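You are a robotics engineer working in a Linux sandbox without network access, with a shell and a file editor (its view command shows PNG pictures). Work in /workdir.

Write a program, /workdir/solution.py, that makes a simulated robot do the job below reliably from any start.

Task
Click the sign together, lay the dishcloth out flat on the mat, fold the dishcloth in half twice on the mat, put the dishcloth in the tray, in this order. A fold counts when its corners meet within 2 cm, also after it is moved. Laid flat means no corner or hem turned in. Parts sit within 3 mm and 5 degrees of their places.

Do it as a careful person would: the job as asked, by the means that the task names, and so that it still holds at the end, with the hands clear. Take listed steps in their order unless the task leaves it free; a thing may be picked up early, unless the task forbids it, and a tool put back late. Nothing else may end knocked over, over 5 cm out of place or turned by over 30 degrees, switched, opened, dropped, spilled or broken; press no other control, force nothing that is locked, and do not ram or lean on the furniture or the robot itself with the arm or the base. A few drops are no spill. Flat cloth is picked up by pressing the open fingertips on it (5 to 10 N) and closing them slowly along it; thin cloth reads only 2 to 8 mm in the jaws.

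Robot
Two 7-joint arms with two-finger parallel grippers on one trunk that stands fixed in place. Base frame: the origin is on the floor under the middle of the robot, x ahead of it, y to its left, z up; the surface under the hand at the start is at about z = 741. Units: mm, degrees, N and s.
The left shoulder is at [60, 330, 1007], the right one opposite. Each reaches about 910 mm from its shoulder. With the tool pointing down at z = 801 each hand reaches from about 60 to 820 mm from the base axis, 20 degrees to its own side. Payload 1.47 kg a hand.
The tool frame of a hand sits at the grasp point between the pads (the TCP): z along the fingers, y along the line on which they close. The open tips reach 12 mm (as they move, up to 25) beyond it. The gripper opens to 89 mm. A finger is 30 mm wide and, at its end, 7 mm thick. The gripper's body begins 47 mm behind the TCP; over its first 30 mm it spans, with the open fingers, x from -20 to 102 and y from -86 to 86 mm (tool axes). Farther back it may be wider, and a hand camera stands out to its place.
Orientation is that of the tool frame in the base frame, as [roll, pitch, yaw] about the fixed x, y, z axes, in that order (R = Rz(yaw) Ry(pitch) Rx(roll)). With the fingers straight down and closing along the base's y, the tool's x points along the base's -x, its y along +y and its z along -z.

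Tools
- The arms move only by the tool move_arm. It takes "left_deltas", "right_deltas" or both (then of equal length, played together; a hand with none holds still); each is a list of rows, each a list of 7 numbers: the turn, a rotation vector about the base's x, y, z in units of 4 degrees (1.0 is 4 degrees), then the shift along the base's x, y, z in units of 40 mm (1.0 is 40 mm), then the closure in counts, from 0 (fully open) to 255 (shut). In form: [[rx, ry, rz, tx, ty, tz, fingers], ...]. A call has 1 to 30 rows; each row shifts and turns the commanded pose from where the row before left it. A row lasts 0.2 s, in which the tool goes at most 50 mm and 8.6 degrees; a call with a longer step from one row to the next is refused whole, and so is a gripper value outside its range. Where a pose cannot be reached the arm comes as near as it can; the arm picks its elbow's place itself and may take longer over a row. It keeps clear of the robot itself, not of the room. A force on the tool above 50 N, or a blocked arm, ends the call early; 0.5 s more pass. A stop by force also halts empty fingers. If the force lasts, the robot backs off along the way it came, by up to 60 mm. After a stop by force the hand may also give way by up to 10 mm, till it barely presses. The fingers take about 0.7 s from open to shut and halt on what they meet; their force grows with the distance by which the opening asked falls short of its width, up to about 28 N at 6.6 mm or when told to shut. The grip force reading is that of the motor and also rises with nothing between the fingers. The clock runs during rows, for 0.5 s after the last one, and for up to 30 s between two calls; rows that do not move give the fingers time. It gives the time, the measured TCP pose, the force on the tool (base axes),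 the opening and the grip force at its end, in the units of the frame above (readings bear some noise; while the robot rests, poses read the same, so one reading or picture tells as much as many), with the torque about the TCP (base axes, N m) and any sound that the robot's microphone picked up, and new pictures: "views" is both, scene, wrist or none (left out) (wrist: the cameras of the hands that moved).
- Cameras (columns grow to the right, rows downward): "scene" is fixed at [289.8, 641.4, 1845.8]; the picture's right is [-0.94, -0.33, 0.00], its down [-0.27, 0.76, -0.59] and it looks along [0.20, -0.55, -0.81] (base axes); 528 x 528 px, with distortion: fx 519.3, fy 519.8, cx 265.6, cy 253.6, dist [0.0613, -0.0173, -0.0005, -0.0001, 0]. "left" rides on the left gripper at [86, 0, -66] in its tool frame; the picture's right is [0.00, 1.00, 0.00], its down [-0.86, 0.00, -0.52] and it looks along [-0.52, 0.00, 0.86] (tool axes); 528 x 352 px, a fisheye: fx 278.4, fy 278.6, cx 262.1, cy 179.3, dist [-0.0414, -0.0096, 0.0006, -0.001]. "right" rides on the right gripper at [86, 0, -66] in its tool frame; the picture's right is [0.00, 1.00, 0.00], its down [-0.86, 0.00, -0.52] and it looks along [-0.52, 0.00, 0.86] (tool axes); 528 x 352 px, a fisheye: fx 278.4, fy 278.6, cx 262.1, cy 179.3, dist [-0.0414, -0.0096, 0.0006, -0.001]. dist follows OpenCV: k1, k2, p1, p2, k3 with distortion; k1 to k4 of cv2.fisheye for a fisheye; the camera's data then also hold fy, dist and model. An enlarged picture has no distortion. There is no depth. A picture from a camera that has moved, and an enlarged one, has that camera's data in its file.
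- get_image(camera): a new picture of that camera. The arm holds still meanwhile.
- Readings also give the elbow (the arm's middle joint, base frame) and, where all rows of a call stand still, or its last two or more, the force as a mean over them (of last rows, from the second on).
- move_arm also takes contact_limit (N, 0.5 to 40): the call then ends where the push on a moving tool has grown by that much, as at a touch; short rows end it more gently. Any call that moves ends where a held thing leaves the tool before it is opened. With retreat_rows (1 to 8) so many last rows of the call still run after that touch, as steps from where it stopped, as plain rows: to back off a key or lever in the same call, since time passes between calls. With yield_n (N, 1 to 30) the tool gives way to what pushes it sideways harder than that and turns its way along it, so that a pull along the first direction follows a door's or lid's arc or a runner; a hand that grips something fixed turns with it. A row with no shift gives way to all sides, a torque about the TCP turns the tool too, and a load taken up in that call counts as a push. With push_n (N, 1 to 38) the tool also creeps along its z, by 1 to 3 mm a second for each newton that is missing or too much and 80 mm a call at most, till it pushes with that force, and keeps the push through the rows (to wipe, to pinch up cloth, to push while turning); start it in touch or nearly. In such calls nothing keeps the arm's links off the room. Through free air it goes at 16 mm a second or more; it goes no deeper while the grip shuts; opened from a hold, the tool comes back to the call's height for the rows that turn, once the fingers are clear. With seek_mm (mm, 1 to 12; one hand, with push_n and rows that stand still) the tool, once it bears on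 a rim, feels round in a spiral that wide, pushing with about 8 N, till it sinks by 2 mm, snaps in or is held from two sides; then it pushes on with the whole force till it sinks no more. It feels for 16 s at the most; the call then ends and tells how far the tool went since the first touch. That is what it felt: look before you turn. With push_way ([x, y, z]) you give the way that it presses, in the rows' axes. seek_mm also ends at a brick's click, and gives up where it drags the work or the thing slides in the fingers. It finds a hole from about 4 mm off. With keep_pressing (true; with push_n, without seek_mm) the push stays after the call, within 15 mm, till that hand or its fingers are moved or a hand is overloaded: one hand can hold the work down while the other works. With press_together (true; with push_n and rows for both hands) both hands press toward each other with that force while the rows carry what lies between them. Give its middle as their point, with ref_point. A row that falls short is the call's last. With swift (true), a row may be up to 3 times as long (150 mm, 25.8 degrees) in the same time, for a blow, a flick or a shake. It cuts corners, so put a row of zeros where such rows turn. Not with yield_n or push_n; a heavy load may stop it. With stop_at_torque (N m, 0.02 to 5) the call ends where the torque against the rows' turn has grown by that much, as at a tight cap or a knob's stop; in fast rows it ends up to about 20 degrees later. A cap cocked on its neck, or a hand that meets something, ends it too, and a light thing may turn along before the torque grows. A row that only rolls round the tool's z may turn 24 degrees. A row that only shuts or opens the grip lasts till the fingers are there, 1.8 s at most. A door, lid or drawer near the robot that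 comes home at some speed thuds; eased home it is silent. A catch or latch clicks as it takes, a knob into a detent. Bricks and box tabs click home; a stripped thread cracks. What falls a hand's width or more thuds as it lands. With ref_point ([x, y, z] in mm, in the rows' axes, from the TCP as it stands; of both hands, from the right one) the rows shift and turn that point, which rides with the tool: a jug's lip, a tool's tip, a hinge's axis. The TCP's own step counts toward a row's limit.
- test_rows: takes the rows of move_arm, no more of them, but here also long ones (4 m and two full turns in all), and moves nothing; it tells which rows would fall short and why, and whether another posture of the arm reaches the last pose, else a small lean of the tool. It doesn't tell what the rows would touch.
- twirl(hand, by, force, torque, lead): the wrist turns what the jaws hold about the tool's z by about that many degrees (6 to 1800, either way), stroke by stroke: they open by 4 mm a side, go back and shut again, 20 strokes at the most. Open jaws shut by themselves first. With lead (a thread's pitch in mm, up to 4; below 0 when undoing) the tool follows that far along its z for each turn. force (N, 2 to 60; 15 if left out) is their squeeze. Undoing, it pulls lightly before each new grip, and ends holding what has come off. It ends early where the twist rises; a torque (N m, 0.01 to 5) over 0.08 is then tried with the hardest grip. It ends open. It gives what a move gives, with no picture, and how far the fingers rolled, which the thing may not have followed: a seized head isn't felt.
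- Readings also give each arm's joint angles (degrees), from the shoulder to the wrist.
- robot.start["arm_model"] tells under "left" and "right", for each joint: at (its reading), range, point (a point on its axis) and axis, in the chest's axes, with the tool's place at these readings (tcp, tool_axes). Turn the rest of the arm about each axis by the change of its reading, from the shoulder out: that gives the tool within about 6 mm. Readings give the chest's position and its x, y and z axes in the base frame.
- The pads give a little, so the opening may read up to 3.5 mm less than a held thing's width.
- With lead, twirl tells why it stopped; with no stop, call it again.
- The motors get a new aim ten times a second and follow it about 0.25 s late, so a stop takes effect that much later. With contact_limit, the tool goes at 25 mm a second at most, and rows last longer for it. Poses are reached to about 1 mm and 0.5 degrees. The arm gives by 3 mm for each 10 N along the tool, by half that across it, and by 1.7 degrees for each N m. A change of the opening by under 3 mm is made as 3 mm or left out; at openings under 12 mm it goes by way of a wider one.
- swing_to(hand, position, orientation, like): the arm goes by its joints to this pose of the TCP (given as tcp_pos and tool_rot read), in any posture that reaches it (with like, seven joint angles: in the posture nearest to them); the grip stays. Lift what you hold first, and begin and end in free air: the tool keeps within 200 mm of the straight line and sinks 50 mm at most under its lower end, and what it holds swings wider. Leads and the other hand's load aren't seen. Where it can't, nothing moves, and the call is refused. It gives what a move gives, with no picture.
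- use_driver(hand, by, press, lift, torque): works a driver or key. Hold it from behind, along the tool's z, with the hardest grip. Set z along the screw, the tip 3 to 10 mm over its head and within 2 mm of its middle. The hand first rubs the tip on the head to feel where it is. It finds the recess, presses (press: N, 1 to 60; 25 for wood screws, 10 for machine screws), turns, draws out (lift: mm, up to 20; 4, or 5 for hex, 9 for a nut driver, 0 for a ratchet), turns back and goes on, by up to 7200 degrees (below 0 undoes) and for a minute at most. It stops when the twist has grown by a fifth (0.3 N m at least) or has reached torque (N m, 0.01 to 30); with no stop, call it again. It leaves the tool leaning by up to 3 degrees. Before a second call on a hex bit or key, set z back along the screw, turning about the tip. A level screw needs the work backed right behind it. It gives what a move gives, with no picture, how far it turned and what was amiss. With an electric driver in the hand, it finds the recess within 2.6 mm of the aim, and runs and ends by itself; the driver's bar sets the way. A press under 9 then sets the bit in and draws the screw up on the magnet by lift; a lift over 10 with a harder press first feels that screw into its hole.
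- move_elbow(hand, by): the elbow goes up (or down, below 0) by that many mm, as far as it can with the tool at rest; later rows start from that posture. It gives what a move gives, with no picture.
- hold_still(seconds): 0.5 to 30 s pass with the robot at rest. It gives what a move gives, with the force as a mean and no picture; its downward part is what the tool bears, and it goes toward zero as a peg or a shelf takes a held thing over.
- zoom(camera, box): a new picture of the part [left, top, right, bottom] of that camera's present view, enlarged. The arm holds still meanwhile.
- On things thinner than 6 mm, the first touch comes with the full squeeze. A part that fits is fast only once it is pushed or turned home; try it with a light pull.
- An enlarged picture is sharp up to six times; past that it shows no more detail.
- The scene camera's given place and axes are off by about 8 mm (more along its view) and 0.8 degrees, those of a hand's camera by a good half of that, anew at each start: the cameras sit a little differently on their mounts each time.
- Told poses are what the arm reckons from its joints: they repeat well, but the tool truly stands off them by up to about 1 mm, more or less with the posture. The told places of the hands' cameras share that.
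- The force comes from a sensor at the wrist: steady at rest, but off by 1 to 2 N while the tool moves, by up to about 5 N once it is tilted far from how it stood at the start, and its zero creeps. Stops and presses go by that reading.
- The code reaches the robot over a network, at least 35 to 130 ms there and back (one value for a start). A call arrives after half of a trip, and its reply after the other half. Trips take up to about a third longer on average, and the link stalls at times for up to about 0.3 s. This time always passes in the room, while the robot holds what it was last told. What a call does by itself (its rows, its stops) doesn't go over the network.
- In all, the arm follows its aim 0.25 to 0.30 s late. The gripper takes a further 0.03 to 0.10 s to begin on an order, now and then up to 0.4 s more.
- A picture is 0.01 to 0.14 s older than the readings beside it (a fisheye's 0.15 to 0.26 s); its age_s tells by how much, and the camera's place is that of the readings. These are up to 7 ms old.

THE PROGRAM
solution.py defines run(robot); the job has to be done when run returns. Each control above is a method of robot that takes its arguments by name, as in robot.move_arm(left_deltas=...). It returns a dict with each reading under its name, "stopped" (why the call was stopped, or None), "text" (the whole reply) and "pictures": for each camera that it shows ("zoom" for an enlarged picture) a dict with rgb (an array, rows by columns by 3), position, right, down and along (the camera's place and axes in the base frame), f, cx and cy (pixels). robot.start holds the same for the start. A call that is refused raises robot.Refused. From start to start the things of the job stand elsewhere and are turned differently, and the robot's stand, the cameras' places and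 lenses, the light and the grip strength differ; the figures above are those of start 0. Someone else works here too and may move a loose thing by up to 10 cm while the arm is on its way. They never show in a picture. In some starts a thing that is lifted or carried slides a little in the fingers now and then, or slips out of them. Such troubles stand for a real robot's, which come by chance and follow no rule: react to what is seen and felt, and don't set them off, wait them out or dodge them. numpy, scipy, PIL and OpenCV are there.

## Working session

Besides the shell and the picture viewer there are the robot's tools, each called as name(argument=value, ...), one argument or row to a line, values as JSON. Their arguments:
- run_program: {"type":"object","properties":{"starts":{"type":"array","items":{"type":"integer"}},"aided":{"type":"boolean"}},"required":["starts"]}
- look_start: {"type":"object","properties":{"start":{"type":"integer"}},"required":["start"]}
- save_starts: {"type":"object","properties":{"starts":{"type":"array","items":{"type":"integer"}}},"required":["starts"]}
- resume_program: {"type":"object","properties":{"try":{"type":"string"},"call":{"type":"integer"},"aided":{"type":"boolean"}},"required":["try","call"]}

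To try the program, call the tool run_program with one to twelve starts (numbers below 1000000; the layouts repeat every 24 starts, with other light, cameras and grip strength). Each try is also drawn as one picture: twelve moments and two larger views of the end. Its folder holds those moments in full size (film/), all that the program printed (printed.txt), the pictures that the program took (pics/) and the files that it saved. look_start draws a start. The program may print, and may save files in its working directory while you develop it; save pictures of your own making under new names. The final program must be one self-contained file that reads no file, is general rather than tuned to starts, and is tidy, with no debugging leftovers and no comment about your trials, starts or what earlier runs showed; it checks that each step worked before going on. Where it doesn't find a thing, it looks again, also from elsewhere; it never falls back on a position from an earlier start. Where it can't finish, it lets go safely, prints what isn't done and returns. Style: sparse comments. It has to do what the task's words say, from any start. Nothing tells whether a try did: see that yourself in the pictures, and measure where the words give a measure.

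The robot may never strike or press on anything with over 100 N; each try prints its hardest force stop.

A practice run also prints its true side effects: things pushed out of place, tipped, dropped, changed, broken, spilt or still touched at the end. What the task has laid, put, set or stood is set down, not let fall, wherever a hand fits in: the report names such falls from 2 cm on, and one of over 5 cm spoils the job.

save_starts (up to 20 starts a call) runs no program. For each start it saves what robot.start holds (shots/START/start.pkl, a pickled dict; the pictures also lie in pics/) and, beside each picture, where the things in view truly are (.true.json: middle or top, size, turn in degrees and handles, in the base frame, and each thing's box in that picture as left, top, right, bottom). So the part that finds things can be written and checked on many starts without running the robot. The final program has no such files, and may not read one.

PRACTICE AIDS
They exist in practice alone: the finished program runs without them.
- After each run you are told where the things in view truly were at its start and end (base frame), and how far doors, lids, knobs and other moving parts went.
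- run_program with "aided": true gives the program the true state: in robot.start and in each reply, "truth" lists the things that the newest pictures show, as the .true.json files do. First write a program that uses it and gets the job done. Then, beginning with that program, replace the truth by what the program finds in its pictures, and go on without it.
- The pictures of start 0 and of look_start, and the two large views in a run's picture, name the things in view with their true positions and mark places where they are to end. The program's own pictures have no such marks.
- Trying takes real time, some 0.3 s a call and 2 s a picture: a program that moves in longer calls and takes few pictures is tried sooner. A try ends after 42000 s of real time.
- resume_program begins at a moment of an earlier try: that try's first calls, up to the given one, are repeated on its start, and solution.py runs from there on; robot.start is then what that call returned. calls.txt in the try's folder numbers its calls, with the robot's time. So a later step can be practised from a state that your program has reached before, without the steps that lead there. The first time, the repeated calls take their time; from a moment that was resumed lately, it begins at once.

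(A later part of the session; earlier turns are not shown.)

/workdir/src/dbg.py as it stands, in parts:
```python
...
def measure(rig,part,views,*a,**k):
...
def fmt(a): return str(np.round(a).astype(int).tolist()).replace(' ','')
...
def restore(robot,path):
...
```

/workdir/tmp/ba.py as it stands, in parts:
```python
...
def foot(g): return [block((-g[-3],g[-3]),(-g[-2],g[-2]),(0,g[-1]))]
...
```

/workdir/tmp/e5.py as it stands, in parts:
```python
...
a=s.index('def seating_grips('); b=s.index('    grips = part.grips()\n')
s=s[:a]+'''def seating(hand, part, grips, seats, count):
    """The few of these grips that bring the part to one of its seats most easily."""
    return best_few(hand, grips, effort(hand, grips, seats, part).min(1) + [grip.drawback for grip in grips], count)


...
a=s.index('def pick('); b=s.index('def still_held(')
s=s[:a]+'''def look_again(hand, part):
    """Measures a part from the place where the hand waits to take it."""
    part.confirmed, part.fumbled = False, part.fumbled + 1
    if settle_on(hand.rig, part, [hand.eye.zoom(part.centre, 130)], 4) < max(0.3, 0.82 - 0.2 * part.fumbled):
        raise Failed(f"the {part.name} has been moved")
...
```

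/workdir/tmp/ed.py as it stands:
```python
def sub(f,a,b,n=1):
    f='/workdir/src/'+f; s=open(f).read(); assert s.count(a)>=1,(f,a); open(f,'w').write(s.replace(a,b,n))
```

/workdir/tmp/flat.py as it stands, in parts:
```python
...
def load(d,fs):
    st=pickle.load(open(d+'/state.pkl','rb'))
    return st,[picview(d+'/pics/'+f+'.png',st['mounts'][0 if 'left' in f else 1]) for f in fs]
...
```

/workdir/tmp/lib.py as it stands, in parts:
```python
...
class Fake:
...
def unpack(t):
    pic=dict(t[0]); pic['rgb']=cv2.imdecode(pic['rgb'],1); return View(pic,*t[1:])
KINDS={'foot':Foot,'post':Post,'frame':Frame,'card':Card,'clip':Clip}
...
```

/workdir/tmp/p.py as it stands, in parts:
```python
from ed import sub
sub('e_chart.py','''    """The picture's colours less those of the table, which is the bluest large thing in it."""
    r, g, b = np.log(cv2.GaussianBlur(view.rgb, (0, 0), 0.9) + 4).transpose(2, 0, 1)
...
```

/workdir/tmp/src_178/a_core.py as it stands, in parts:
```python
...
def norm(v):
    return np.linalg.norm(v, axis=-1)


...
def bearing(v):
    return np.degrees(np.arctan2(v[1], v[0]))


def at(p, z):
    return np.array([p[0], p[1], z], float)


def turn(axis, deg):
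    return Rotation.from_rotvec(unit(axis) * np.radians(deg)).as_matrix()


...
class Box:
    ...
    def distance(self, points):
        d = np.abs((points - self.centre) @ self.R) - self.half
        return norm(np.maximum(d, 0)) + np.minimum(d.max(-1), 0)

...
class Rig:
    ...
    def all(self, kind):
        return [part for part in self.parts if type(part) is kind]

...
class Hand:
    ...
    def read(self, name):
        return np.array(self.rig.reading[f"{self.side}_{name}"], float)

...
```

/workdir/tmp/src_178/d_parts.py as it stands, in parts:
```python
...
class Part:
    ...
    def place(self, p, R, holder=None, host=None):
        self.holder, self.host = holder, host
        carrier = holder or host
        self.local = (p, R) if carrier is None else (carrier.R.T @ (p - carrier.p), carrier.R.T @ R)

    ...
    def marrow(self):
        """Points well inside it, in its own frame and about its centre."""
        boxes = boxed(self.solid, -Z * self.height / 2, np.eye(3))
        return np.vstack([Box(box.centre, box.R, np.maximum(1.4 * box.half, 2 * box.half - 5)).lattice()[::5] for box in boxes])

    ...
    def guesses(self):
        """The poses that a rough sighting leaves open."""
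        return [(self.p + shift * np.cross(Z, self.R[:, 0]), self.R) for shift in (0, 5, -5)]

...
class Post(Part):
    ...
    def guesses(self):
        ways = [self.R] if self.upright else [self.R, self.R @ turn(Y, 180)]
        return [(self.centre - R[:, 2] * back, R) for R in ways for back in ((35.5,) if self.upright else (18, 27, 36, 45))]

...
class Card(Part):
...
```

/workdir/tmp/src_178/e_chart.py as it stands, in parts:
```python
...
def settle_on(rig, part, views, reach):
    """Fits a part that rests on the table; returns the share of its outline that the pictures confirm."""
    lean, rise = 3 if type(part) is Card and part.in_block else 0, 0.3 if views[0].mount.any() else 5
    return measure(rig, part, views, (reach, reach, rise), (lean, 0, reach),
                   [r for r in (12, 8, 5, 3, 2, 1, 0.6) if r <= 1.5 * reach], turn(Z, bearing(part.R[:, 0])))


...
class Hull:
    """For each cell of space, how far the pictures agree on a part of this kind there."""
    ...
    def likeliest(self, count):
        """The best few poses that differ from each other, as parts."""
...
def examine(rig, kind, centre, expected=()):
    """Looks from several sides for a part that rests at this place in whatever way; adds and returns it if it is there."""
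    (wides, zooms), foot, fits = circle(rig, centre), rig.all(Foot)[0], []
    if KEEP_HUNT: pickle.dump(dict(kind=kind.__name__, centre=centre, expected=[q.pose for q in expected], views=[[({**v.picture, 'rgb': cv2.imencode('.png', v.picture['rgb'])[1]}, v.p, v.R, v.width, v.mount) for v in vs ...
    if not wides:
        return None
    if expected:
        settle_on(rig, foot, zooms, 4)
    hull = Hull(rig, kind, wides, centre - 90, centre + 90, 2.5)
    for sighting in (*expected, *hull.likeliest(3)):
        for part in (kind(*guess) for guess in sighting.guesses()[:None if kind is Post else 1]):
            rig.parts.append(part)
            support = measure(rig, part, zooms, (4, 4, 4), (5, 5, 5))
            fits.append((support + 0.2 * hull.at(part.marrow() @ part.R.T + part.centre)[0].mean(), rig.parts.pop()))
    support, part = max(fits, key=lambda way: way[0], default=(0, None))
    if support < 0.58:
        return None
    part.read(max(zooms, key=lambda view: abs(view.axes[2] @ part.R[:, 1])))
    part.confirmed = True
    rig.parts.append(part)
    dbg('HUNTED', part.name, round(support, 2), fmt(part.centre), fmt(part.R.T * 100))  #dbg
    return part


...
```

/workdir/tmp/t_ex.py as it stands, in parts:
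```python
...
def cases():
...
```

```bash
cd /workdir; rm -f tmp/a.png; python3 - <<'E'
import cv2,numpy as np
ims=[cv2.resize(cv2.imread(f'runs/180_start249/m{k}.jpg'),(480,480)) for k in (253,254,255,256)]
cv2.imwrite('tmp/a.png',np.vstack([np.hstack(ims[:2]),np.hstack(ims[2:])]))
E
sed -n 80,160p src/dbg.py | cut -c1-260; ls tmp/t_*.py | tr '\n' ' '
```

```text
    return ok
def corners_true(rig,fresh=False):
    if fresh: rig.call('get_image',camera='scene')
    t=truth(rig,'dishcloth',False)
    return np.array(t[0]['own_corners'])[ORDER or [0,1,2,3]] if t else np.zeros((4,3))
def spread(C): return max(norm(a-c) for a in C for c in C)
def fmt(a): return str(np.round(a).astype(int).tolist()).replace(' ','')
ORDER=[]
def report(rig,cloth,tag):
    C=corners_true(rig,True); M=rig.mat[0]; head='%s m%.2f a%.2f yaw %.0f'%(tag,cloth.match,cloth.area/cloth.size.prod(),cloth.yaw)
    if not C.any(): return dbg(head)
    dbg2(tag,fmt(C-M))
    if tag in ('open','cover'):
        C0=np.array(truth(rig,'dishcloth',False)[0]['own_corners']); ORDER[:]=[int(((C0-C0.mean(0))@d).argmax()) for d in ((-1,-1,0),(-1,1,0),(1,1,0),(1,-1,0))]
        err=max(min(norm(c[:2]-k[:2]) for k in cloth.corners) for c in C)
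        return dbg(head,'at',fmt((cloth.p-M)[:2]),'warp %.0f err %.0f'%(cloth.warp,err),'w',fmt(cloth.widths))
    v=cloth.R[:,0]*np.sign(cloth.R[1,0]); u=np.cross(v,Z)*CFG['way']
    if tag=='strip': dbg('shear',fmt([(cloth.edge(0,s,45,15)-cloth.edge(0,s,-45,15))*141/90 for s in (1,-1)]))
    if tag=='strip': return dbg(head,'B-T left,right',fmt((C[0]-C[1])@np.array([u,v]).T),fmt((C[3]-C[2])@np.array([u,v]).T))
    dbg(head,fmt((C[[0,2,3]]-C[1])@np.array([u,v,Z]).T),'SPREAD %.0f'%spread(C))
def hung(rig,tag,u):
    C=corners_true(rig,True); w=[float(h.width) for h in rig.hands if h.opening==0]
    if not C.any(): return dbg(tag,w)
    if spread(C)>200: return dbg(tag,fmt((C[0]-C[1])@np.array([u,-Z]).T),fmt((C[3]-C[2])@np.array([u,-Z]).T),w)
    u=u*np.sign((truth(rig,'dishcloth',False)[0]['centre']-C.mean(0))@u); dbg(tag,fmt((C[[0,2,3]]-C[1])@np.array([u,-Z]).T),'S%.0f'%spread(C),w)
def recall(robot):
    p=[t for t in robot.start['truth'] if t['name']=='dishcloth'][0]['centre']
    for n in range(24):
        for f in __import__('glob').glob('/workdir/shots/%d/pics/*.true.json'%n):
            j=__import__('json').load(open(f)); j=j if isinstance(j,list) else next(v for v in j.values() if isinstance(v,list))
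            if any(t['name']=='dishcloth' and norm(np.subtract(t['centre'],p))<2.5 for t in j):
                rig=restore(robot,sorted(__import__('glob').glob('/workdir/states/%d.pkl'%(72+n)))[0]); fake_sign(rig); rig.layout=72+n; return rig
def keep(rig,name='state.pkl'):
    pickle.dump(dict(tray=(rig.tray.centre,rig.tray.R,rig.tray.half*2),mat=rig.mat,low=rig.low,high=rig.high,fixtures={k:[(b.centre,b.R,b.half*2) for b in v] for k,v in rig.fixtures.items()},parts=[(q.name,q.pose) for q in rig.parts],mounts=[h.eye.mount for h 
def restore(robot,path):
    st=pickle.load(open(path,'rb')); rig=Rig(robot); rig.mat,rig.low,rig.high=st['mat'],st['low'],st['high']
    rig.fixtures={k:[Box(*b) for b in v] for k,v in st['fixtures'].items()}
    if len(rig.fixtures['tray'])==1: rig.tray=rig.fixtures['tray'][0]
    else: rig.tray=Box(*st['tray'])
    rig.fixtures['tray']=walls(rig.tray)
    rig.parts=[{'foot':Foot,'post':Post,'frame':Frame,'card':Card,'clip':Clip}[n](*pose) for n,pose in st['parts']]
    for h,m in zip(rig.hands,st['mounts']): h.eye.mount,h.eye.landmark=m,at(rig.parts[0].p,TABLE)
    return rig
def fake_sign(rig):
    f=rig.all(Foot)[0]; rig.fixtures['sign']=[Box(f.p+Z*85,f.R,(96,22,170))]
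CFG=dict(orun=8,sk=0,a=70,up=1,Hs=130,ln=-22,film=0,snap=0,hd=0,iron=8,w0=45,pn=6,bite=25,sh=3.5,zb=7,d1=10,pull=0,way=-1,H=105,dx=72,gx=65,px=530,al=12,v=12,so=-3)
def peek(rig,tag,zoom=None):
    C=corners_true(rig,True); dbg(tag,fmt(C-rig.mat[0]),'spread %.0f'%spread(C) if spread(C)<100 else '')
    return C
def shot(rig,tag):
    if not CFG['pics']: return
    peek(rig,tag); pic=LOG[-1]['pictures']['scene']; v=View(pic,Z,np.eye(3),0); u=v.project(at(rig.mat[0],800)); u=np.clip(u,110,418)
    rig.call('zoom',camera='scene',box=[int(k) for k in (*(u-110),*(u+110))])
def trace(rig,tag,way,second):
    if second or not CFG['trace']: return
    C=corners_true(rig,True); a,b=rig.left.p,rig.right.p; u=unit(at(a-b,0)); d=(C-(a+b)/2)@u
    dbg2(tag,'hem %.1f'%d.mean(),fmt(d)); CFG.setdefault('hems',[]).append(round(d.mean(),1))
def scene_box(rig,P,hw):
    pic=[r for r in LOG if 'scene' in (r.get('pictures') or {})][-1]['pictures']['scene']; u=np.clip(View(pic,Z,np.eye(3),0).project(P),hw,528-hw)
    return [int(k) for k in (*(u-hw),*(u+hw))]
def laid(rig,tag,u,v):
    C=corners_true(rig,True)
    if not C.any(): return dbg(tag)
    dbg(tag,fmt((C[[0,2,3]]-C[1])@np.array([u,v,Z]).T),'y%.0f'%(C[1]-rig.mat[0])[1])
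def QUIETLY(f,*a):
    global QUIET
    q,QUIET=QUIET,True; f(*a); QUIET=q
def sign_report(rig):
    T=rig.call('get_image',camera='scene').get('truth') or []
    f=[t for t in T if t['name']=='sign foot']
    if f: dbg('SIGN',*[t['name'].split()[-1]+fmt(np.subtract(t['centre'],at(f[0]['centre'],0))) for t in T if t['name'] in ('sign post','card frame','offer card','header clip')])
def where(rig,tag):
    C=corners_true(rig,True); dbg2(tag,fmt(C),fmt(rig.right.p),'%.0f'%bearing(rig.right.R[:,1]),fmt(rig.right.force))
    if CFG.get('st'): rig.call('get_image',camera='right')
tmp/t_146.py tmp/t_9293.py tmp/t_book.py tmp/t_cal.py tmp/t_cal2.py tmp/t_cal3.py tmp/t_cal4.py tmp/t_cal5.py tmp/t_cal6.py tmp/t_cal7.py tmp/t_cart.py tmp/t_dbg.py tmp/t_drop.py tmp/t_ex.py tmp/t_f2.py tmp/t_f2b.py tmp/t_fA.py tmp/t_fB.py tmp/t_ho.py tmp/t_hunt0.py tmp/t_hunt1.py tmp/t_letter.py tmp/t_mc.py tmp/t_mesh.py tmp/t_odd.py tmp/t_out.py tmp/t_p170.py tmp/t_p171.py tmp/t_pm.py tmp/t_pm2.py tmp/t_route.py tmp/t_si.py tmp/t_side.py tmp/t_side2.py tmp/t_stuck.py tmp/t_stuck2.py tmp/t_sw.py tmp/t_swing.py tmp/t_swing2.py tmp/t_tips.py tmp/t_tr.py tmp/t_tr2.py tmp/t_tr3.py tmp/t_tray.py tmp/t_tray2.py tmp/t_up.py tmp/t_way.py 
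```

View /workdir/tmp/a.png

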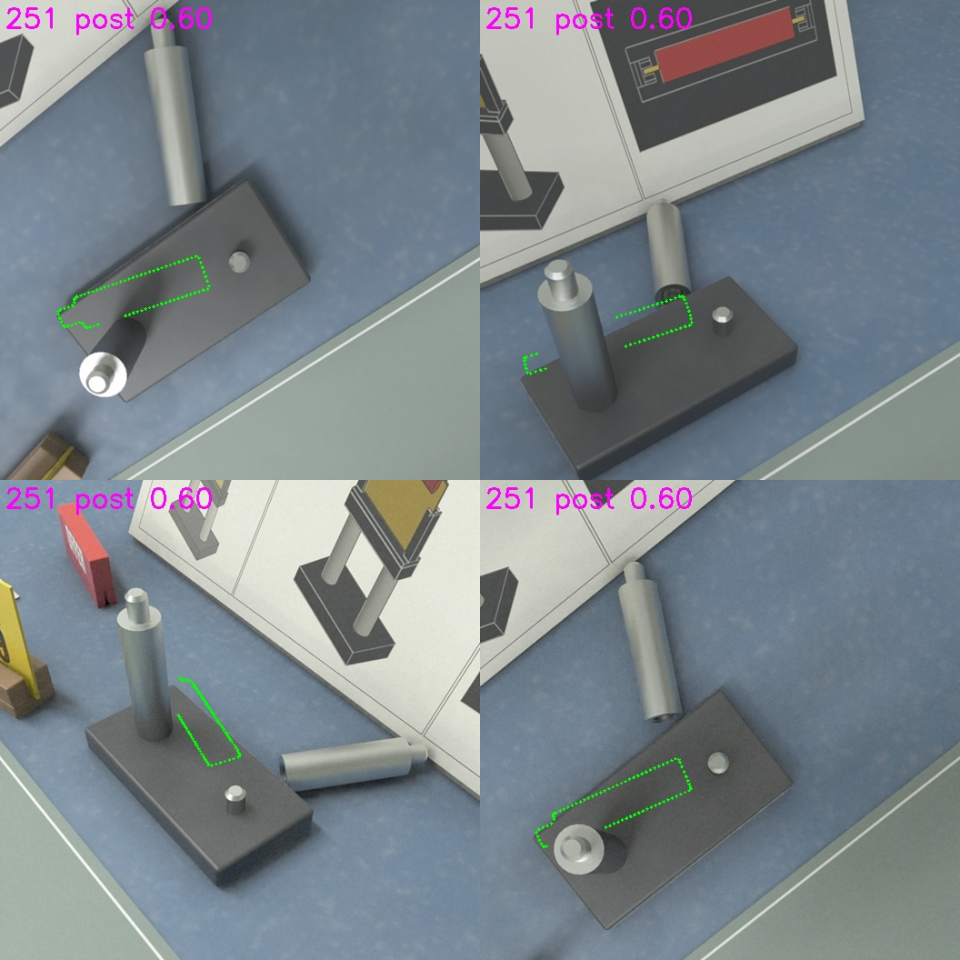

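```bash
cd /workdir; cat tmp/t_ex.py; cat tmp/t_146.py | head -40; sed -n 95,150p runs/180_start249/log.txt | cut -c1-220; cat mk.sh fin.sh
```

```text
exec(open('lib.py').read())
import sys,os
dbg2=dbg=lambda *a:0; measure=_measure
def cases():
    for d in sorted(glob.glob('/workdir/runs/146_start*/')):
        L=open(d+'printed.txt').read().split('\n')
        for f in sorted(glob.glob(d+'hunt[0-9]*.pkl'),key=lambda f:int(f.split('hunt')[-1][:-4])):
            k=int(f.split('hunt')[-1][:-4]); o=pickle.load(open(f,'rb'))
            if not o['expected']: continue
            drop=[l for l in L if ' DROP ' in l and 0<k-int(l[1:].split()[0])<35]
            if not drop: continue
            T=eval(drop[0].split('mode')[1][2:].split(' foot')[0]); T=[(np.array(eval(c)),y,t) for c,y,t in T]
            n=int(d.split('start')[1][:-1]); rig=restore(Fake(n%24),d+'huntstate%d.pkl'%k); foot=rig.all(Foot)[0]
            for q in rig.parts:
                if q is not foot and norm((q.p-foot.p)[:2])<36 and q.upright: q.place(*q.pose,host=foot)
            T=min([t for t in T if all(norm(t[0]-q.centre)>8 for q in rig.parts)],key=lambda t:norm(t[0]-o['centre']))
            yield n,k,rig,o,T
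if __name__=='__main__':
  for i,(n,k,rig,o,T) in enumerate(cases()):
    if i%2!=int(sys.argv[1]): continue
    kind=KINDS[o['kind'].lower()]; wides,zooms=[[unpack(t) for t in vs] for vs in o['views']]; centre=o['centre']; foot=rig.all(Foot)[0]
    settle_on(rig,foot,zooms,4)
    exp=[kind(*p) for p in o['expected']]
    if kind is Card: exp+=[Card(exp[1].centre-(exp[1].R@turn(Y,t))[:,2]*30,exp[1].R@turn(Y,t)) for t in (32,-32)]
    hull=Hull(rig,kind,wides,centre-90,centre+90,2.5); fits=[]
    for j,s in enumerate((*exp,*hull.likeliest(3))):
        for part in (kind(*g) for g in s.guesses()[:None if kind is Post else 1]):
            rig.parts.append(part); sup=measure(rig,part,zooms,(4,4,4),(5,5,5)); rig.parts.pop()
            ag=hull.at(part.marrow()@part.R.T+part.centre)[0].mean(); fits.append((sup+.2*ag,sup,ag,j,part))
    t,sup,ag,j,part=max(fits,key=lambda w:w[0])
    print(n,k,kind.__name__,len(wides),'truth',fmt((T[0]-at(foot.p,0))),T[2],'| tot %.2f sup %.2f ag %.2f j%d err %.0f'%(t,sup,ag,j,norm(part.centre-T[0])),flush=True)
exec(open('/workdir/tmp/lib.py').read())
d='/workdir/runs/147_start146'
calls=[l.split() for l in open(d+'/calls.txt')]
zc=[int(c[0]) for c in calls if c[-1]=='zoom']; fs=sorted(glob.glob(d+'/pics/*zoom.png')); print(len(zc),len(fs))
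F=dict(zip(zc,fs)); ML=np.array([.6,-1.8,2.3,.1,.1,.3]); MR=np.array([-7.4,-.3,4.7,.5,.9,-.4])
foot=Foot(np.array([714.5,0,740]),turn(Z,-90.5)); ps=[foot]+[K(*compose(foot.pose,(np.array(q,float),np.eye(3)))) for K,q in ((Post,(32,0,14)),(Post,(-32,0,14)),(Frame,(0,0,74)),(Card,(0,0,91)))]
ims=[]
for c,m in ((416,MR),(416,MR*0),(370,MR),(370,ML),(405,MR),(405,ML),(330,MR),(230,ML)):
    v=picview(F[c],m); print(c,v.origin.round(),v.axes[2].round(2),v.focal,v.middle)
    ims.append(overlay(v,[x for q in ps for x in placed(q.look()[0],*q.pose)]))
save('a.png',ims,4,1800)
#267 near cloth post 200.0 False
#267  rec m297 post True [0.25 0.3  0.36 0.48 0.34 0.34 0.31 0.24 0.58 0.56 0.55 0.55 0.46 0.45 0.44 0.43 0.78 0.61 0.58 0.58 0.45 0.44 0.43 0.56 0.  ] [615.  79. 749.]
#272  rec m299 post False [0.61 0.62] [615.  79. 749.]
#275  rec m299 post False [] [615.  79. 749.]
#278  rec m299 post False [] [615.  79. 749.]
#303  rec m316 post False [0.23 0.41 0.41 0.4  0.46 0.46 0.3  0.22 0.35 0.35 0.46 0.31 0.41 0.41 0.4  0.36 0.5 ] [288.  52. 749.]
#307  rec m333 post False [0.22 0.3  0.41 0.4  0.5  0.5  0.28 0.24 0.4  0.39 0.5  0.3  0.41 0.41 0.4  0.36 0.46] [288.  52. 749.]
#310  rec m333 post False [] [288.  52. 749.]
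#314  rec m342 post False [0.17 0.48 0.48 0.3  0.42 0.42 0.4  0.39 0.45] [314.  70. 749.]
#317  rec m342 post False [] [314.  70. 749.]
#320  rec m342 post False [] [314.  70. 749.]
#325  rec m359 post False [0.26 0.31 0.37 0.41 0.41 0.41 0.33 0.27 0.36 0.34 0.41 0.29 0.37 0.37 0.41 0.36 0.  ] [676. -60. 776.]
#329  rec m376 post False [0.4  0.4  0.36 0.36 0.35 0.35 0.35 0.35 0.38 0.37 0.39 0.38 0.36 0.36 0.36 0.36 0.  ] [676. -60. 776.]
#333 near cloth post 200.0 False
#333  rec m401 post True [0.37 0.44 0.37 0.48 0.47 0.46 0.32 0.3  0.62 0.59 0.58 0.55 0.48 0.47 0.48 0.47 0.64 0.63 0.6  0.59 0.46 0.46 0.47 0.5  0.27] [616.  78. 749.]
#338  rec m401 post False [] [616.  78. 749.]
#341  rec m401 post False [] [616.  78. 749.]
#344  rec m401 post False [] [616.  78. 749.]
#350  rec m410 post False [0.32 0.34 0.37 0.28 0.36 0.36 0.28 0.27 0.  ] [676. -60. 776.]
#354 near cloth post 200.0 False
#354  rec m419 post True [0.7  0.76 0.76 0.85 1.   0.74 0.64 0.51 0.49] [734. -99. 749.]
#358 near cloth post 200.0 False
#358  rec m428 post True [0.64 0.72 0.85 0.71 1.   1.   0.63 0.55 0.23] [734. -99. 750.]
#358 PLAN post left False
#366   meas m428 post sup 0.95 [733.2 -99.4 749.3] d [-0.6 -0.7 -0.4] [-0.  -0.   0.4]
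#369 FAILED the post was not gripped < take_hold pick fetch mount build_sign
#377 near cloth post 200.0 False
#377  rec m438 post True [0.64 0.72 0.84 0.84 1.   1.   0.63 0.58 0.38] [734. -98. 750.]
#377 PLAN post left False
#384   meas m438 post sup 0.99 [733.  -99.6 749.4] d [-0.7 -1.3 -0.3] [-0.  -0.   0.3]
#387 FAILED the post was not gripped < take_hold pick fetch mount build_sign
#395 near cloth post 200.0 False
#395  rec m448 post True [0.7  0.7  0.85 0.85 1.   0.72 0.61 0.6  0.53] [734. -98. 750.]
#399 near cloth foot 200.0 False
#399  rec m451 foot True [0.99 0.99 1.  ] [672. -98. 753.]
#399 DRAG post right 9.066253075220887 [734,-98,750] [0,45,0] [[-85,49,18],[52,80,29],[0,34,-94]]
#414 near cloth post 200.0 False
#414  rec m460 post True [0.42 0.52 0.8  0.8  1.   0.59 0.49 0.4  0.38] [735. -54. 749.]
#414 PLAN post right False
#418   meas m460 post sup 0.74 [735.8 -54.7 749.9] d [ 0.9 -0.5  0.5] [ 0.   0.  -0.3]
#422 FAILED the right hand did not arrive: stopped in row 5 (right hand): the held thing left the tool; the commanded pose is now the measured one < move pick fetch mount build_sign
#423 FAILED the post slipped out of the fingers < lose still_held mount build_sign do_sign
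#429 near cloth post 200.0 False
#429  rec m470 post True [0.37 0.49 0.61 0.8  0.99 0.57 0.45 0.3  0.53] [734. -48. 749.]
#429 PLAN post right False
#433   meas m470 post sup 0.75 [734.6 -48.4 749.9] d [ 0.9 -0.6  0.5] [ 0.   0.  -0.1]
#445 PLAN post right True
#449   meas m471 post sup 0.92 [ 436.7 -188.8  749.2] d [-3.6 -0.3 -0.8] [ 0. -0.  0.]
#463   meas m472 post sup 0.95 [ 675.9 -130.2  838.6] d [ 0.6 -0.6 -0.4] [ 0.1 -0.1  0. ]
#465   meas m474 foot sup 0.80 [672.7 -98.3 752.2] d [ 0.4 -0.1 -0.4] [ 0.  -0.   0.2]
#469 post 0 0 left [0.11 0.07 0.75] [0.8 0.1 0.2]
#470       [-0.2 -0.1 -0.1] [-0.2 -0.2  4.2]  
#471       [-0.3 -0.1 -0.3] [-0.3 -0.1  9.1]  
#472       [-0.2 -0.3 -0.3] [-0.1 -0.1 12.7]  
#473       [-0.3  0.1 -0.4] [-0.4 -0.6 17.5]  
#474       [-0.2 -0.2 -0.4] [-0.5  0.1 21.2]  
#!/bin/bash
cd /workdir; cat src/[a-z]_*.py src/dbg.py dev/$1.py > solution.py
#!/bin/bash
# final build: src without dbg lines, CFG inlined
cd /workdir; python3 - <<'P'
import glob,re
s=''.join(open(f).read() for f in sorted(glob.glob('src/[a-z]_*.py')))
s=''.join(l for l in s.splitlines(True) if not l.rstrip().endswith('#dbg'))
CFG=eval(re.search(r"CFG=(dict\(.*\))",open('src/dbg.py').read())[1])
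s=re.sub(r"CFG\['(\w+)'\]",lambda m:repr(CFG[m[1]]),s)
open('solution.py','w').write(s)
P
python3 -m pyflakes solution.py 2>/dev/null; grep -nE "dbg|CFG|report\(" solution.py
```

```bash
cd /workdir/tmp; nproc; head -30 lib.py | cut -c1-200; cat > t_ex2.py <<'E'
exec(open('t_ex.py').read().split("if __name__")[0])
def more():
    yield from cases()
    for r,n,k,T in ((157,146,546,(752,-6,780)),(160,181,266,(602,10,789)),(160,182,464,(539,-88,767)),(180,249,251,(728,-80,749)),(157,170,185,(0,0,0)),(157,170,317,(0,0,0)),(157,170,371,(0,0,0)),(157,170,444,(0,0,0)),(160,182,440,(0,0,0)),(147,156,258,(0,0,0)),(147,156,284,(0,0,0)),(147,156,389,(0,0,0))):
        d='/workdir/runs/%d_start%d/'%(r,n); o=pickle.load(open(d+'hunt%d.pkl'%k,'rb'))
        rig=restore(Fake(n%24),d+'huntstate%d.pkl'%k); foot=rig.all(Foot)[0]
        for q in rig.parts:
            if q is not foot and norm((q.p-foot.p)[:2])<36 and q.upright: q.place(*q.pose,host=foot)
        yield n,k,rig,o,(np.array(T,float),0,0)
if __name__=='__main__':
  for i,(n,k,rig,o,T) in enumerate(more()):
    if i%2!=int(sys.argv[1]): continue
    kind=KINDS[o['kind'].lower()]; wides,zooms=[[unpack(t) for t in vs] for vs in o['views']]; centre=o['centre']; foot=rig.all(Foot)[0]
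    exp=[kind(*p) for p in o['expected']]
    if exp: settle_on(rig,foot,zooms,4)
    if kind is Card and len(exp)==3: exp+=[Card(exp[1].centre-(exp[1].R@turn(Y,t))[:,2]*30,exp[1].R@turn(Y,t)) for t in (32,-32)]
    hull=Hull(rig,kind,wides,centre-90,centre+90,2.5); fits=[]
    for j,s in enumerate((*exp,*hull.likeliest(3))):
        for part in (kind(*g) for g in s.guesses()[:None if kind is Post else 1]):
            rig.parts.append(part); sup=measure(rig,part,zooms,(4,4,4),(5,5,5)); rig.parts.pop()
            ag=hull.at(part.marrow()@part.R.T+part.centre)[0].mean(); fits.append((sup+.2*ag,sup,ag,j,part))
    t,sup,ag,j,part=max(fits,key=lambda w:w[0])
    print(n,k,kind.__name__,len(wides),'truth',fmt((T[0]-at(foot.p,0))),T[2],'| tot %.2f sup %.2f ag %.2f j%d/%d err %.0f'%(t,sup,ag,j,len(exp),norm(part.centre-T[0])),fmt(part.centre-at(foot.p,0)),flush=True)
E
(timeout 560 python3 t_ex2.py 0 > e0.txt 2>&1 & timeout 560 python3 t_ex2.py 1 > e1.txt 2>&1; wait); cat e0.txt e1.txt | sort -k3,3
```

```text
2
import glob,pickle
exec(''.join(open(f).read() for f in sorted(glob.glob('/workdir/src/[a-z]_*.py')))+open('/workdir/src/dbg.py').read())
class Fake:
    def __init__(s,n): s.start=pickle.load(open(f'/workdir/shots/{n}/start.pkl','rb'))
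def survey(n):
    d=glob.glob(f'/workdir/runs/04[45]_start{n+24}/out.pkl')[0]; o=pickle.load(open(d,'rb'))
    T={}
    for t in o.pop('truth'): T.setdefault(t['name'],[]).append(t)
    return {k:View(*v) for k,v in o.items()},T
def save(name,ims,cols,W=1600):
    ims=[np.clip(i,0,255).astype(np.uint8) for i in ims]; ims=[cv2.cvtColor(i,cv2.COLOR_GRAY2RGB) if i.ndim==2 else i for i in ims]
    h=max(i.shape[0] for i in ims); w=max(i.shape[1] for i in ims); out=np.zeros((h*((len(ims)+cols-1)//cols),w*cols,3),np.uint8)
    for k,i in enumerate(ims): out[h*(k//cols):,w*(k%cols):][:i.shape[0],:i.shape[1]]=i
    if out.shape[1]>W: out=cv2.resize(out,(W,out.shape[0]*W//out.shape[1]),interpolation=cv2.INTER_AREA)
    cv2.imwrite('/workdir/tmp/'+name,out[...,::-1])
def closeups(n):
    o=pickle.load(open(f'/workdir/runs/046_start{n}/out.pkl','rb')); return {k:View(*v) for k,v in o.items()}
def overlay(v,pieces,hidden=None,g=.6,sp=1.5):
    im=(255*(v.rgb/255)**g).astype(np.uint8).copy()
    pts,nr=outline(v,pieces,hidden or [],sp)
    for u in v.project(pts): cv2.circle(im,tuple((u*8).round().astype(int).tolist()),9,(255,255,0),-1,shift=3)
    return im
def dark(v): return -np.log(cv2.GaussianBlur(v.rgb[...,2],(0,0),.8)+12)
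import json
def picview(f,mount,width=89):
    j=json.load(open(f[:-3]+'json')); pic={k:(np.array(v) if not isinstance(v,str) else v) for k,v in j.items()}; pic['rgb']=cv2.imread(f)[...,::-1]
    A=np.array([j[k] for k in ('right','down','along')]); R=A.T@np.array([[0,1,0],[-cos(31.1),0,-sin(31.1)],[-sin(31.1),0,cos(31.1)]])
    return View(pic,pic['position']-R@[86,0,-66],R,width,np.array(mount))
def unpack(t):
    pic=dict(t[0]); pic['rgb']=cv2.imdecode(pic['rgb'],1); return View(pic,*t[1:])
                    ~~~^^^^^^^^^^^^^^^^^^^^^^^^
    t,sup,ag,j,part=max(fits,key=lambda w:w[0])
73 656 Card 4 truth [0,-1,860] 1 | tot 0.86 sup 0.72 ag 0.74 j0/5 err 2 [-1,-1,860]
75 379 Card 4 truth [1,0,878] 32 | tot 1.11 sup 0.92 ag 0.93 j4/5 err 1 [0,1,877]
76 602 Card 4 truth [0,-3,878] 34 | tot 1.06 sup 0.88 ag 0.91 j5/5 err 1 [-1,-3,877]
79 319 Card 4 truth [-7,-2,860] 2 | tot 1.14 sup 0.94 ag 0.97 j5/5 err 1 [-6,-1,860]
80 394 Card 4 truth [38,90,741] 90 | tot 0.40 sup 0.27 ag 0.65 j5/5 err 40 [25,77,777]
82 555 Card 4 truth [-14,-3,784] 7 | tot 0.72 sup 0.53 ag 0.95 j5/5 err 3 [-14,-4,787]
83 476 Card 4 truth [1,1,878] 32 | tot 1.05 sup 0.92 ag 0.66 j3/5 err 1 [0,1,878]
94 413 Card 4 truth [49,4,749] 105 | tot 0.51 sup 0.37 ag 0.70 j6/5 err 45 [22,19,782]
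146 546 Clip 4 truth [34,-6,780] 0 | tot 0.76 sup 0.64 ag 0.65 j5/3 err 0 [34,-6,780]
75 510 Clip 4 truth [-100,51,747] 90 | tot 0.02 sup 0.13 ag -0.53 j0/3 err 186 [0,-1,895]
76 681 Clip 4 truth [-75,11,747] 90 | tot 0.40 sup 0.34 ag 0.31 j3/3 err 12 [-83,12,756]
78 475 Clip 4 truth [83,-1,755] 180 | tot 0.62 sup 0.59 ag 0.18 j3/3 err 3 [85,-2,757]
80 548 Clip 4 truth [70,0,746] 90 | tot 0.68 sup 0.54 ag 0.71 j3/3 err 14 [62,4,757]
86 573 Clip 4 truth [2,-1,899] 6 | tot 1.05 sup 0.95 ag 0.51 j2/3 err 1 [2,-1,899]
90 500 Clip 4 truth [-220,-13,747] 90 | tot -0.06 sup 0.10 ag -0.82 j1/3 err 269 [1,1,901]
182 464 Frame 4 truth [-225,-137,767] 0 | tot 0.82 sup 0.74 ag 0.39 j1/0 err 0 [-225,-137,767]
73 526 Frame 4 truth [-158,-49,769] 0 | tot 0.05 sup 0.22 ag -0.86 j1/3 err 182 [0,-1,847]
75 316 Frame 4 truth [1,0,842] 0 | tot 0.68 sup 0.57 ag 0.57 j1/3 err 1 [0,0,842]
76 315 Frame 4 truth [-22,11,782] 0 | tot 0.18 sup 0.15 ag 0.13 j3/3 err 30 [7,4,780]
77 238 Frame 4 truth [-1,-2,842] 0 | tot 0.63 sup 0.54 ag 0.48 j0/3 err 1 [-1,-1,842]
78 251 Frame 4 truth [-2,-7,853] 0 | tot 0.80 sup 0.69 ag 0.56 j1/3 err 1 [-2,-7,852]
79 255 Frame 4 truth [0,0,842] 0 | tot 0.81 sup 0.69 ag 0.60 j3/3 err 1 [-1,-1,842]
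82 269 Frame 4 truth [69,19,750] 90 | tot 0.33 sup 0.21 ag 0.59 j3/3 err 52 [28,24,781]
83 289 Frame 4 truth [71,-1,751] 88 | tot 0.36 sup 0.26 ag 0.51 j3/3 err 57 [27,-3,787]
86 435 Frame 4 truth [0,0,842] 0 | tot 0.77 sup 0.68 ag 0.47 j1/3 err 2 [0,0,840]
90 324 Frame 4 truth [1,6,853] 0 | tot 0.80 sup 0.71 ag 0.44 j1/3 err 1 [2,6,852]
94 245 Frame 4 truth [61,10,761] 64 | tot 0.84 sup 0.75 ag 0.44 j3/3 err 2 [61,9,760]
156 258 Post 4 truth [-665,-48,0] 0 | tot 0.32 sup 0.33 ag -0.02 j2/0 err 1019 [9,18,761]
156 389 Post 4 truth [-665,-48,0] 0 | tot 0.32 sup 0.31 ag 0.03 j0/0 err 1021 [-7,-3,779]
170 185 Post 4 truth [-715,-1,0] 0 | tot 0.38 sup 0.30 ag 0.41 j3/3 err 1046 [0,2,763]
170 317 Post 4 truth [-715,-3,0] 0 | tot 0.40 sup 0.33 ag 0.34 j2/0 err 1049 [6,-3,762]
170 371 Post 4 truth [-715,-3,0] 0 | tot 0.48 sup 0.62 ag -0.69 j2/0 err 1047 [12,20,753]
170 444 Post 4 truth [-715,-3,0] 0 | tot 0.34 sup 0.28 ag 0.34 j2/0 err 1051 [7,-2,763]
181 266 Post 4 truth [-13,-40,789] 0 | tot 0.79 sup 0.70 ag 0.44 j3/3 err 1 [-13,-40,789]
249 251 Post 4 truth [63,-30,749] 0 | tot 0.58 sup 0.60 ag -0.11 j5/3 err 68 [15,17,761]
73 166 Post 4 truth [-12,19,789] 0 | tot 0.90 sup 0.81 ag 0.45 j3/3 err 1 [-12,20,789]
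75 194 Post 4 truth [36,57,749] 90 | tot 0.44 sup 0.35 ag 0.48 j3/3 err 34 [23,35,771]
83 156 Post 4 truth [-160,8,750] 90 | tot 0.49 sup 0.49 ag -0.00 j4/3 err 172 [10,-14,763]
86 171 Post 4 truth [-147,69,751] 91 | tot 0.39 sup 0.32 ag 0.35 j5/3 err 159 [-12,-8,785]
90 158 Post 4 truth [-132,158,750] 89 | tot 0.41 sup 0.33 ag 0.38 j5/3 err 204 [-10,-4,777]
94 144 Post 4 truth [1,33,791] 0 | tot 0.96 sup 0.87 ag 0.44 j1/3 err 1 [0,32,790]
ValueError: max() iterable argument is empty
  File "/workdir/tmp/t_ex2.py", line 22, in <module>
Traceback (most recent call last):
```

```bash
cd /workdir; rm -f tmp/a.png; python3 - <<'E'
import cv2,numpy as np
ims=[cv2.resize(cv2.imread(f'runs/180_start249/m{k}.jpg'),(480,480)) for k in (288,392,414,428)]
cv2.imwrite('tmp/a.png',np.vstack([np.hstack(ims[:2]),np.hstack(ims[2:])]))
E
cd tmp; python3 - <<'E'
from ed import sub
sub('e_chart.py','''            support = measure(rig, part, zooms, (4, 4, 4), (5, 5, 5))
            fits.append((support + 0.2 * hull.at(part.marrow() @ part.R.T + part.centre)[0].mean(), rig.parts.pop()))
''','''            support = measure(rig, part, zooms, (4, 4, 4), (5, 5, 5))
            agreement = hull.at(part.marrow() @ part.R.T + part.centre)[0].mean()
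            fits.append(((support + 0.2 * agreement) * (agreement > 0.1), rig.parts.pop()))
''')
E
```

```text
(no output)
```

View /workdir/tmp/a.png

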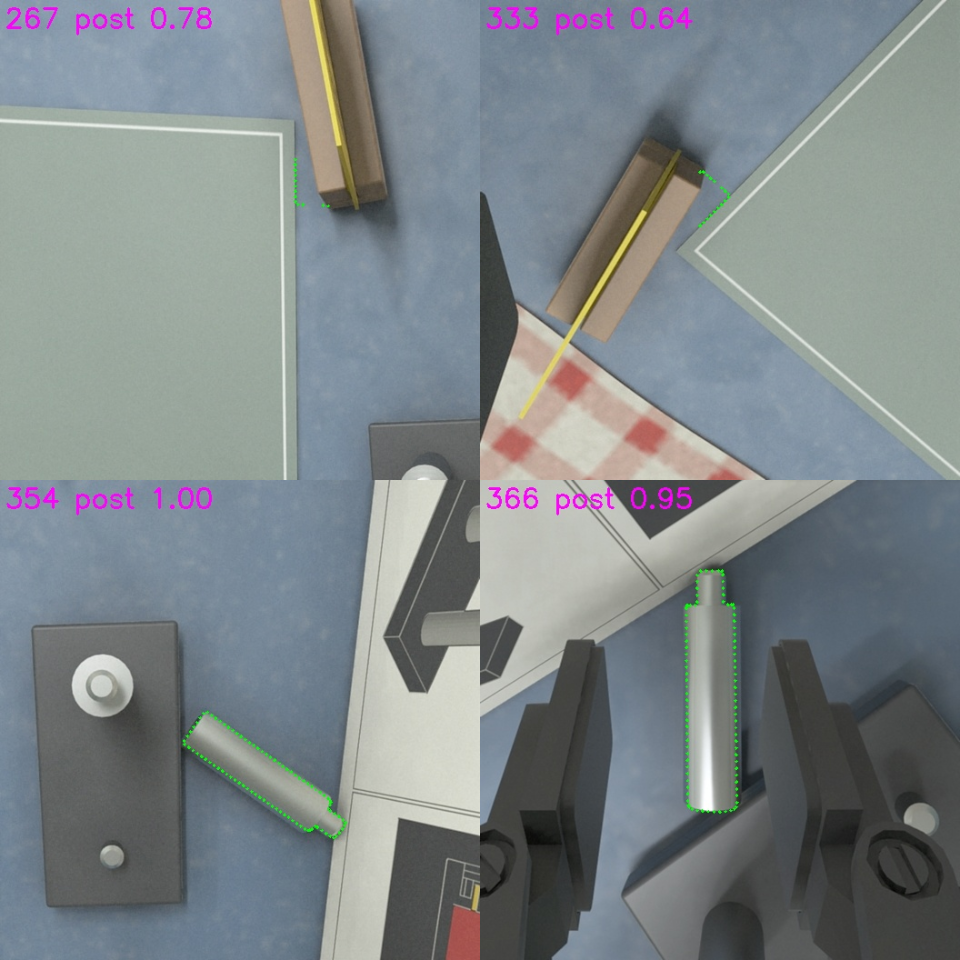

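```bash
cd /workdir/tmp; grep -n "class Box" -A32 ../src/a_core.py; python3 - <<'E'
exec(open('lib.py').read())
rig=restore(Fake(249%24),'/workdir/runs/180_start249/huntstate251.pkl')
b=rig.fixtures['block'][0]; print(b.centre,bearing(b.R[:,0]),b.half, b.distance(np.array([615,79,749.])))
E
grep -n "m288\|m392" ../runs/180_start249/log.txt
```

```text
92:class Box:
93-    def __init__(self, centre, R, size):
94-        self.centre, self.R, self.half = np.array(centre, float), R, np.array(size, float) / 2
95-
96-    def lattice(self):
97-        return block(*np.outer(self.half, np.linspace(-1, 1, 7))) @ self.R.T + self.centre
98-
99-    def distance(self, points):
100-        d = np.abs((points - self.centre) @ self.R) - self.half
101-        return norm(np.maximum(d, 0)) + np.minimum(d.max(-1), 0)
102-
103-    def hides(self, origin, points, margin):
104-        start, ways = (origin - self.centre) @ self.R, (points - origin) @ self.R + 1e-9
105-        a, b = (-self.half - margin - start) / ways, (self.half + margin - start) / ways
106-        enter, leave = np.minimum(a, b).max(-1), np.maximum(a, b).min(-1)
107-        return (enter < leave) & (enter < 1) & (enter > 0)
108-
109-
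110-def boxed(pieces, p, R):
111-    return [Box(p + R @ (piece.min(0) + piece.max(0)) / 2, R, np.ptp(piece, axis=0)) for piece in pieces]
112-
113-
114-def balls_in(low, high, radius):
115-    """Spheres (x, y, z, r) that line the inside of a box."""
116-    low, high = np.array(low) + radius, np.array(high) - radius
117-    axes = [np.linspace(a, b, 1 + int(np.ceil(abs(b - a) / (1.6 * radius) - 1e-6))) for a, b in zip(low, high)]
118-    return np.array([(*p, radius) for p in itertools.product(*axes)])
119-
120-
121-@functools.lru_cache(None)
122-def hand_shape(width):
123-    w, t = width / 2, tip(width)
124-    linkage = [(x, w + y, t - z, 10) for x in (-4, 4) for y, z in ((10, 46), (22, 55), (34, 64), (42 - w / 5, 68 + w / 4))]
[620.74  84.11 750.  ] 102.22203372820593 [38. 14. 10.] -7.304729565029921
```

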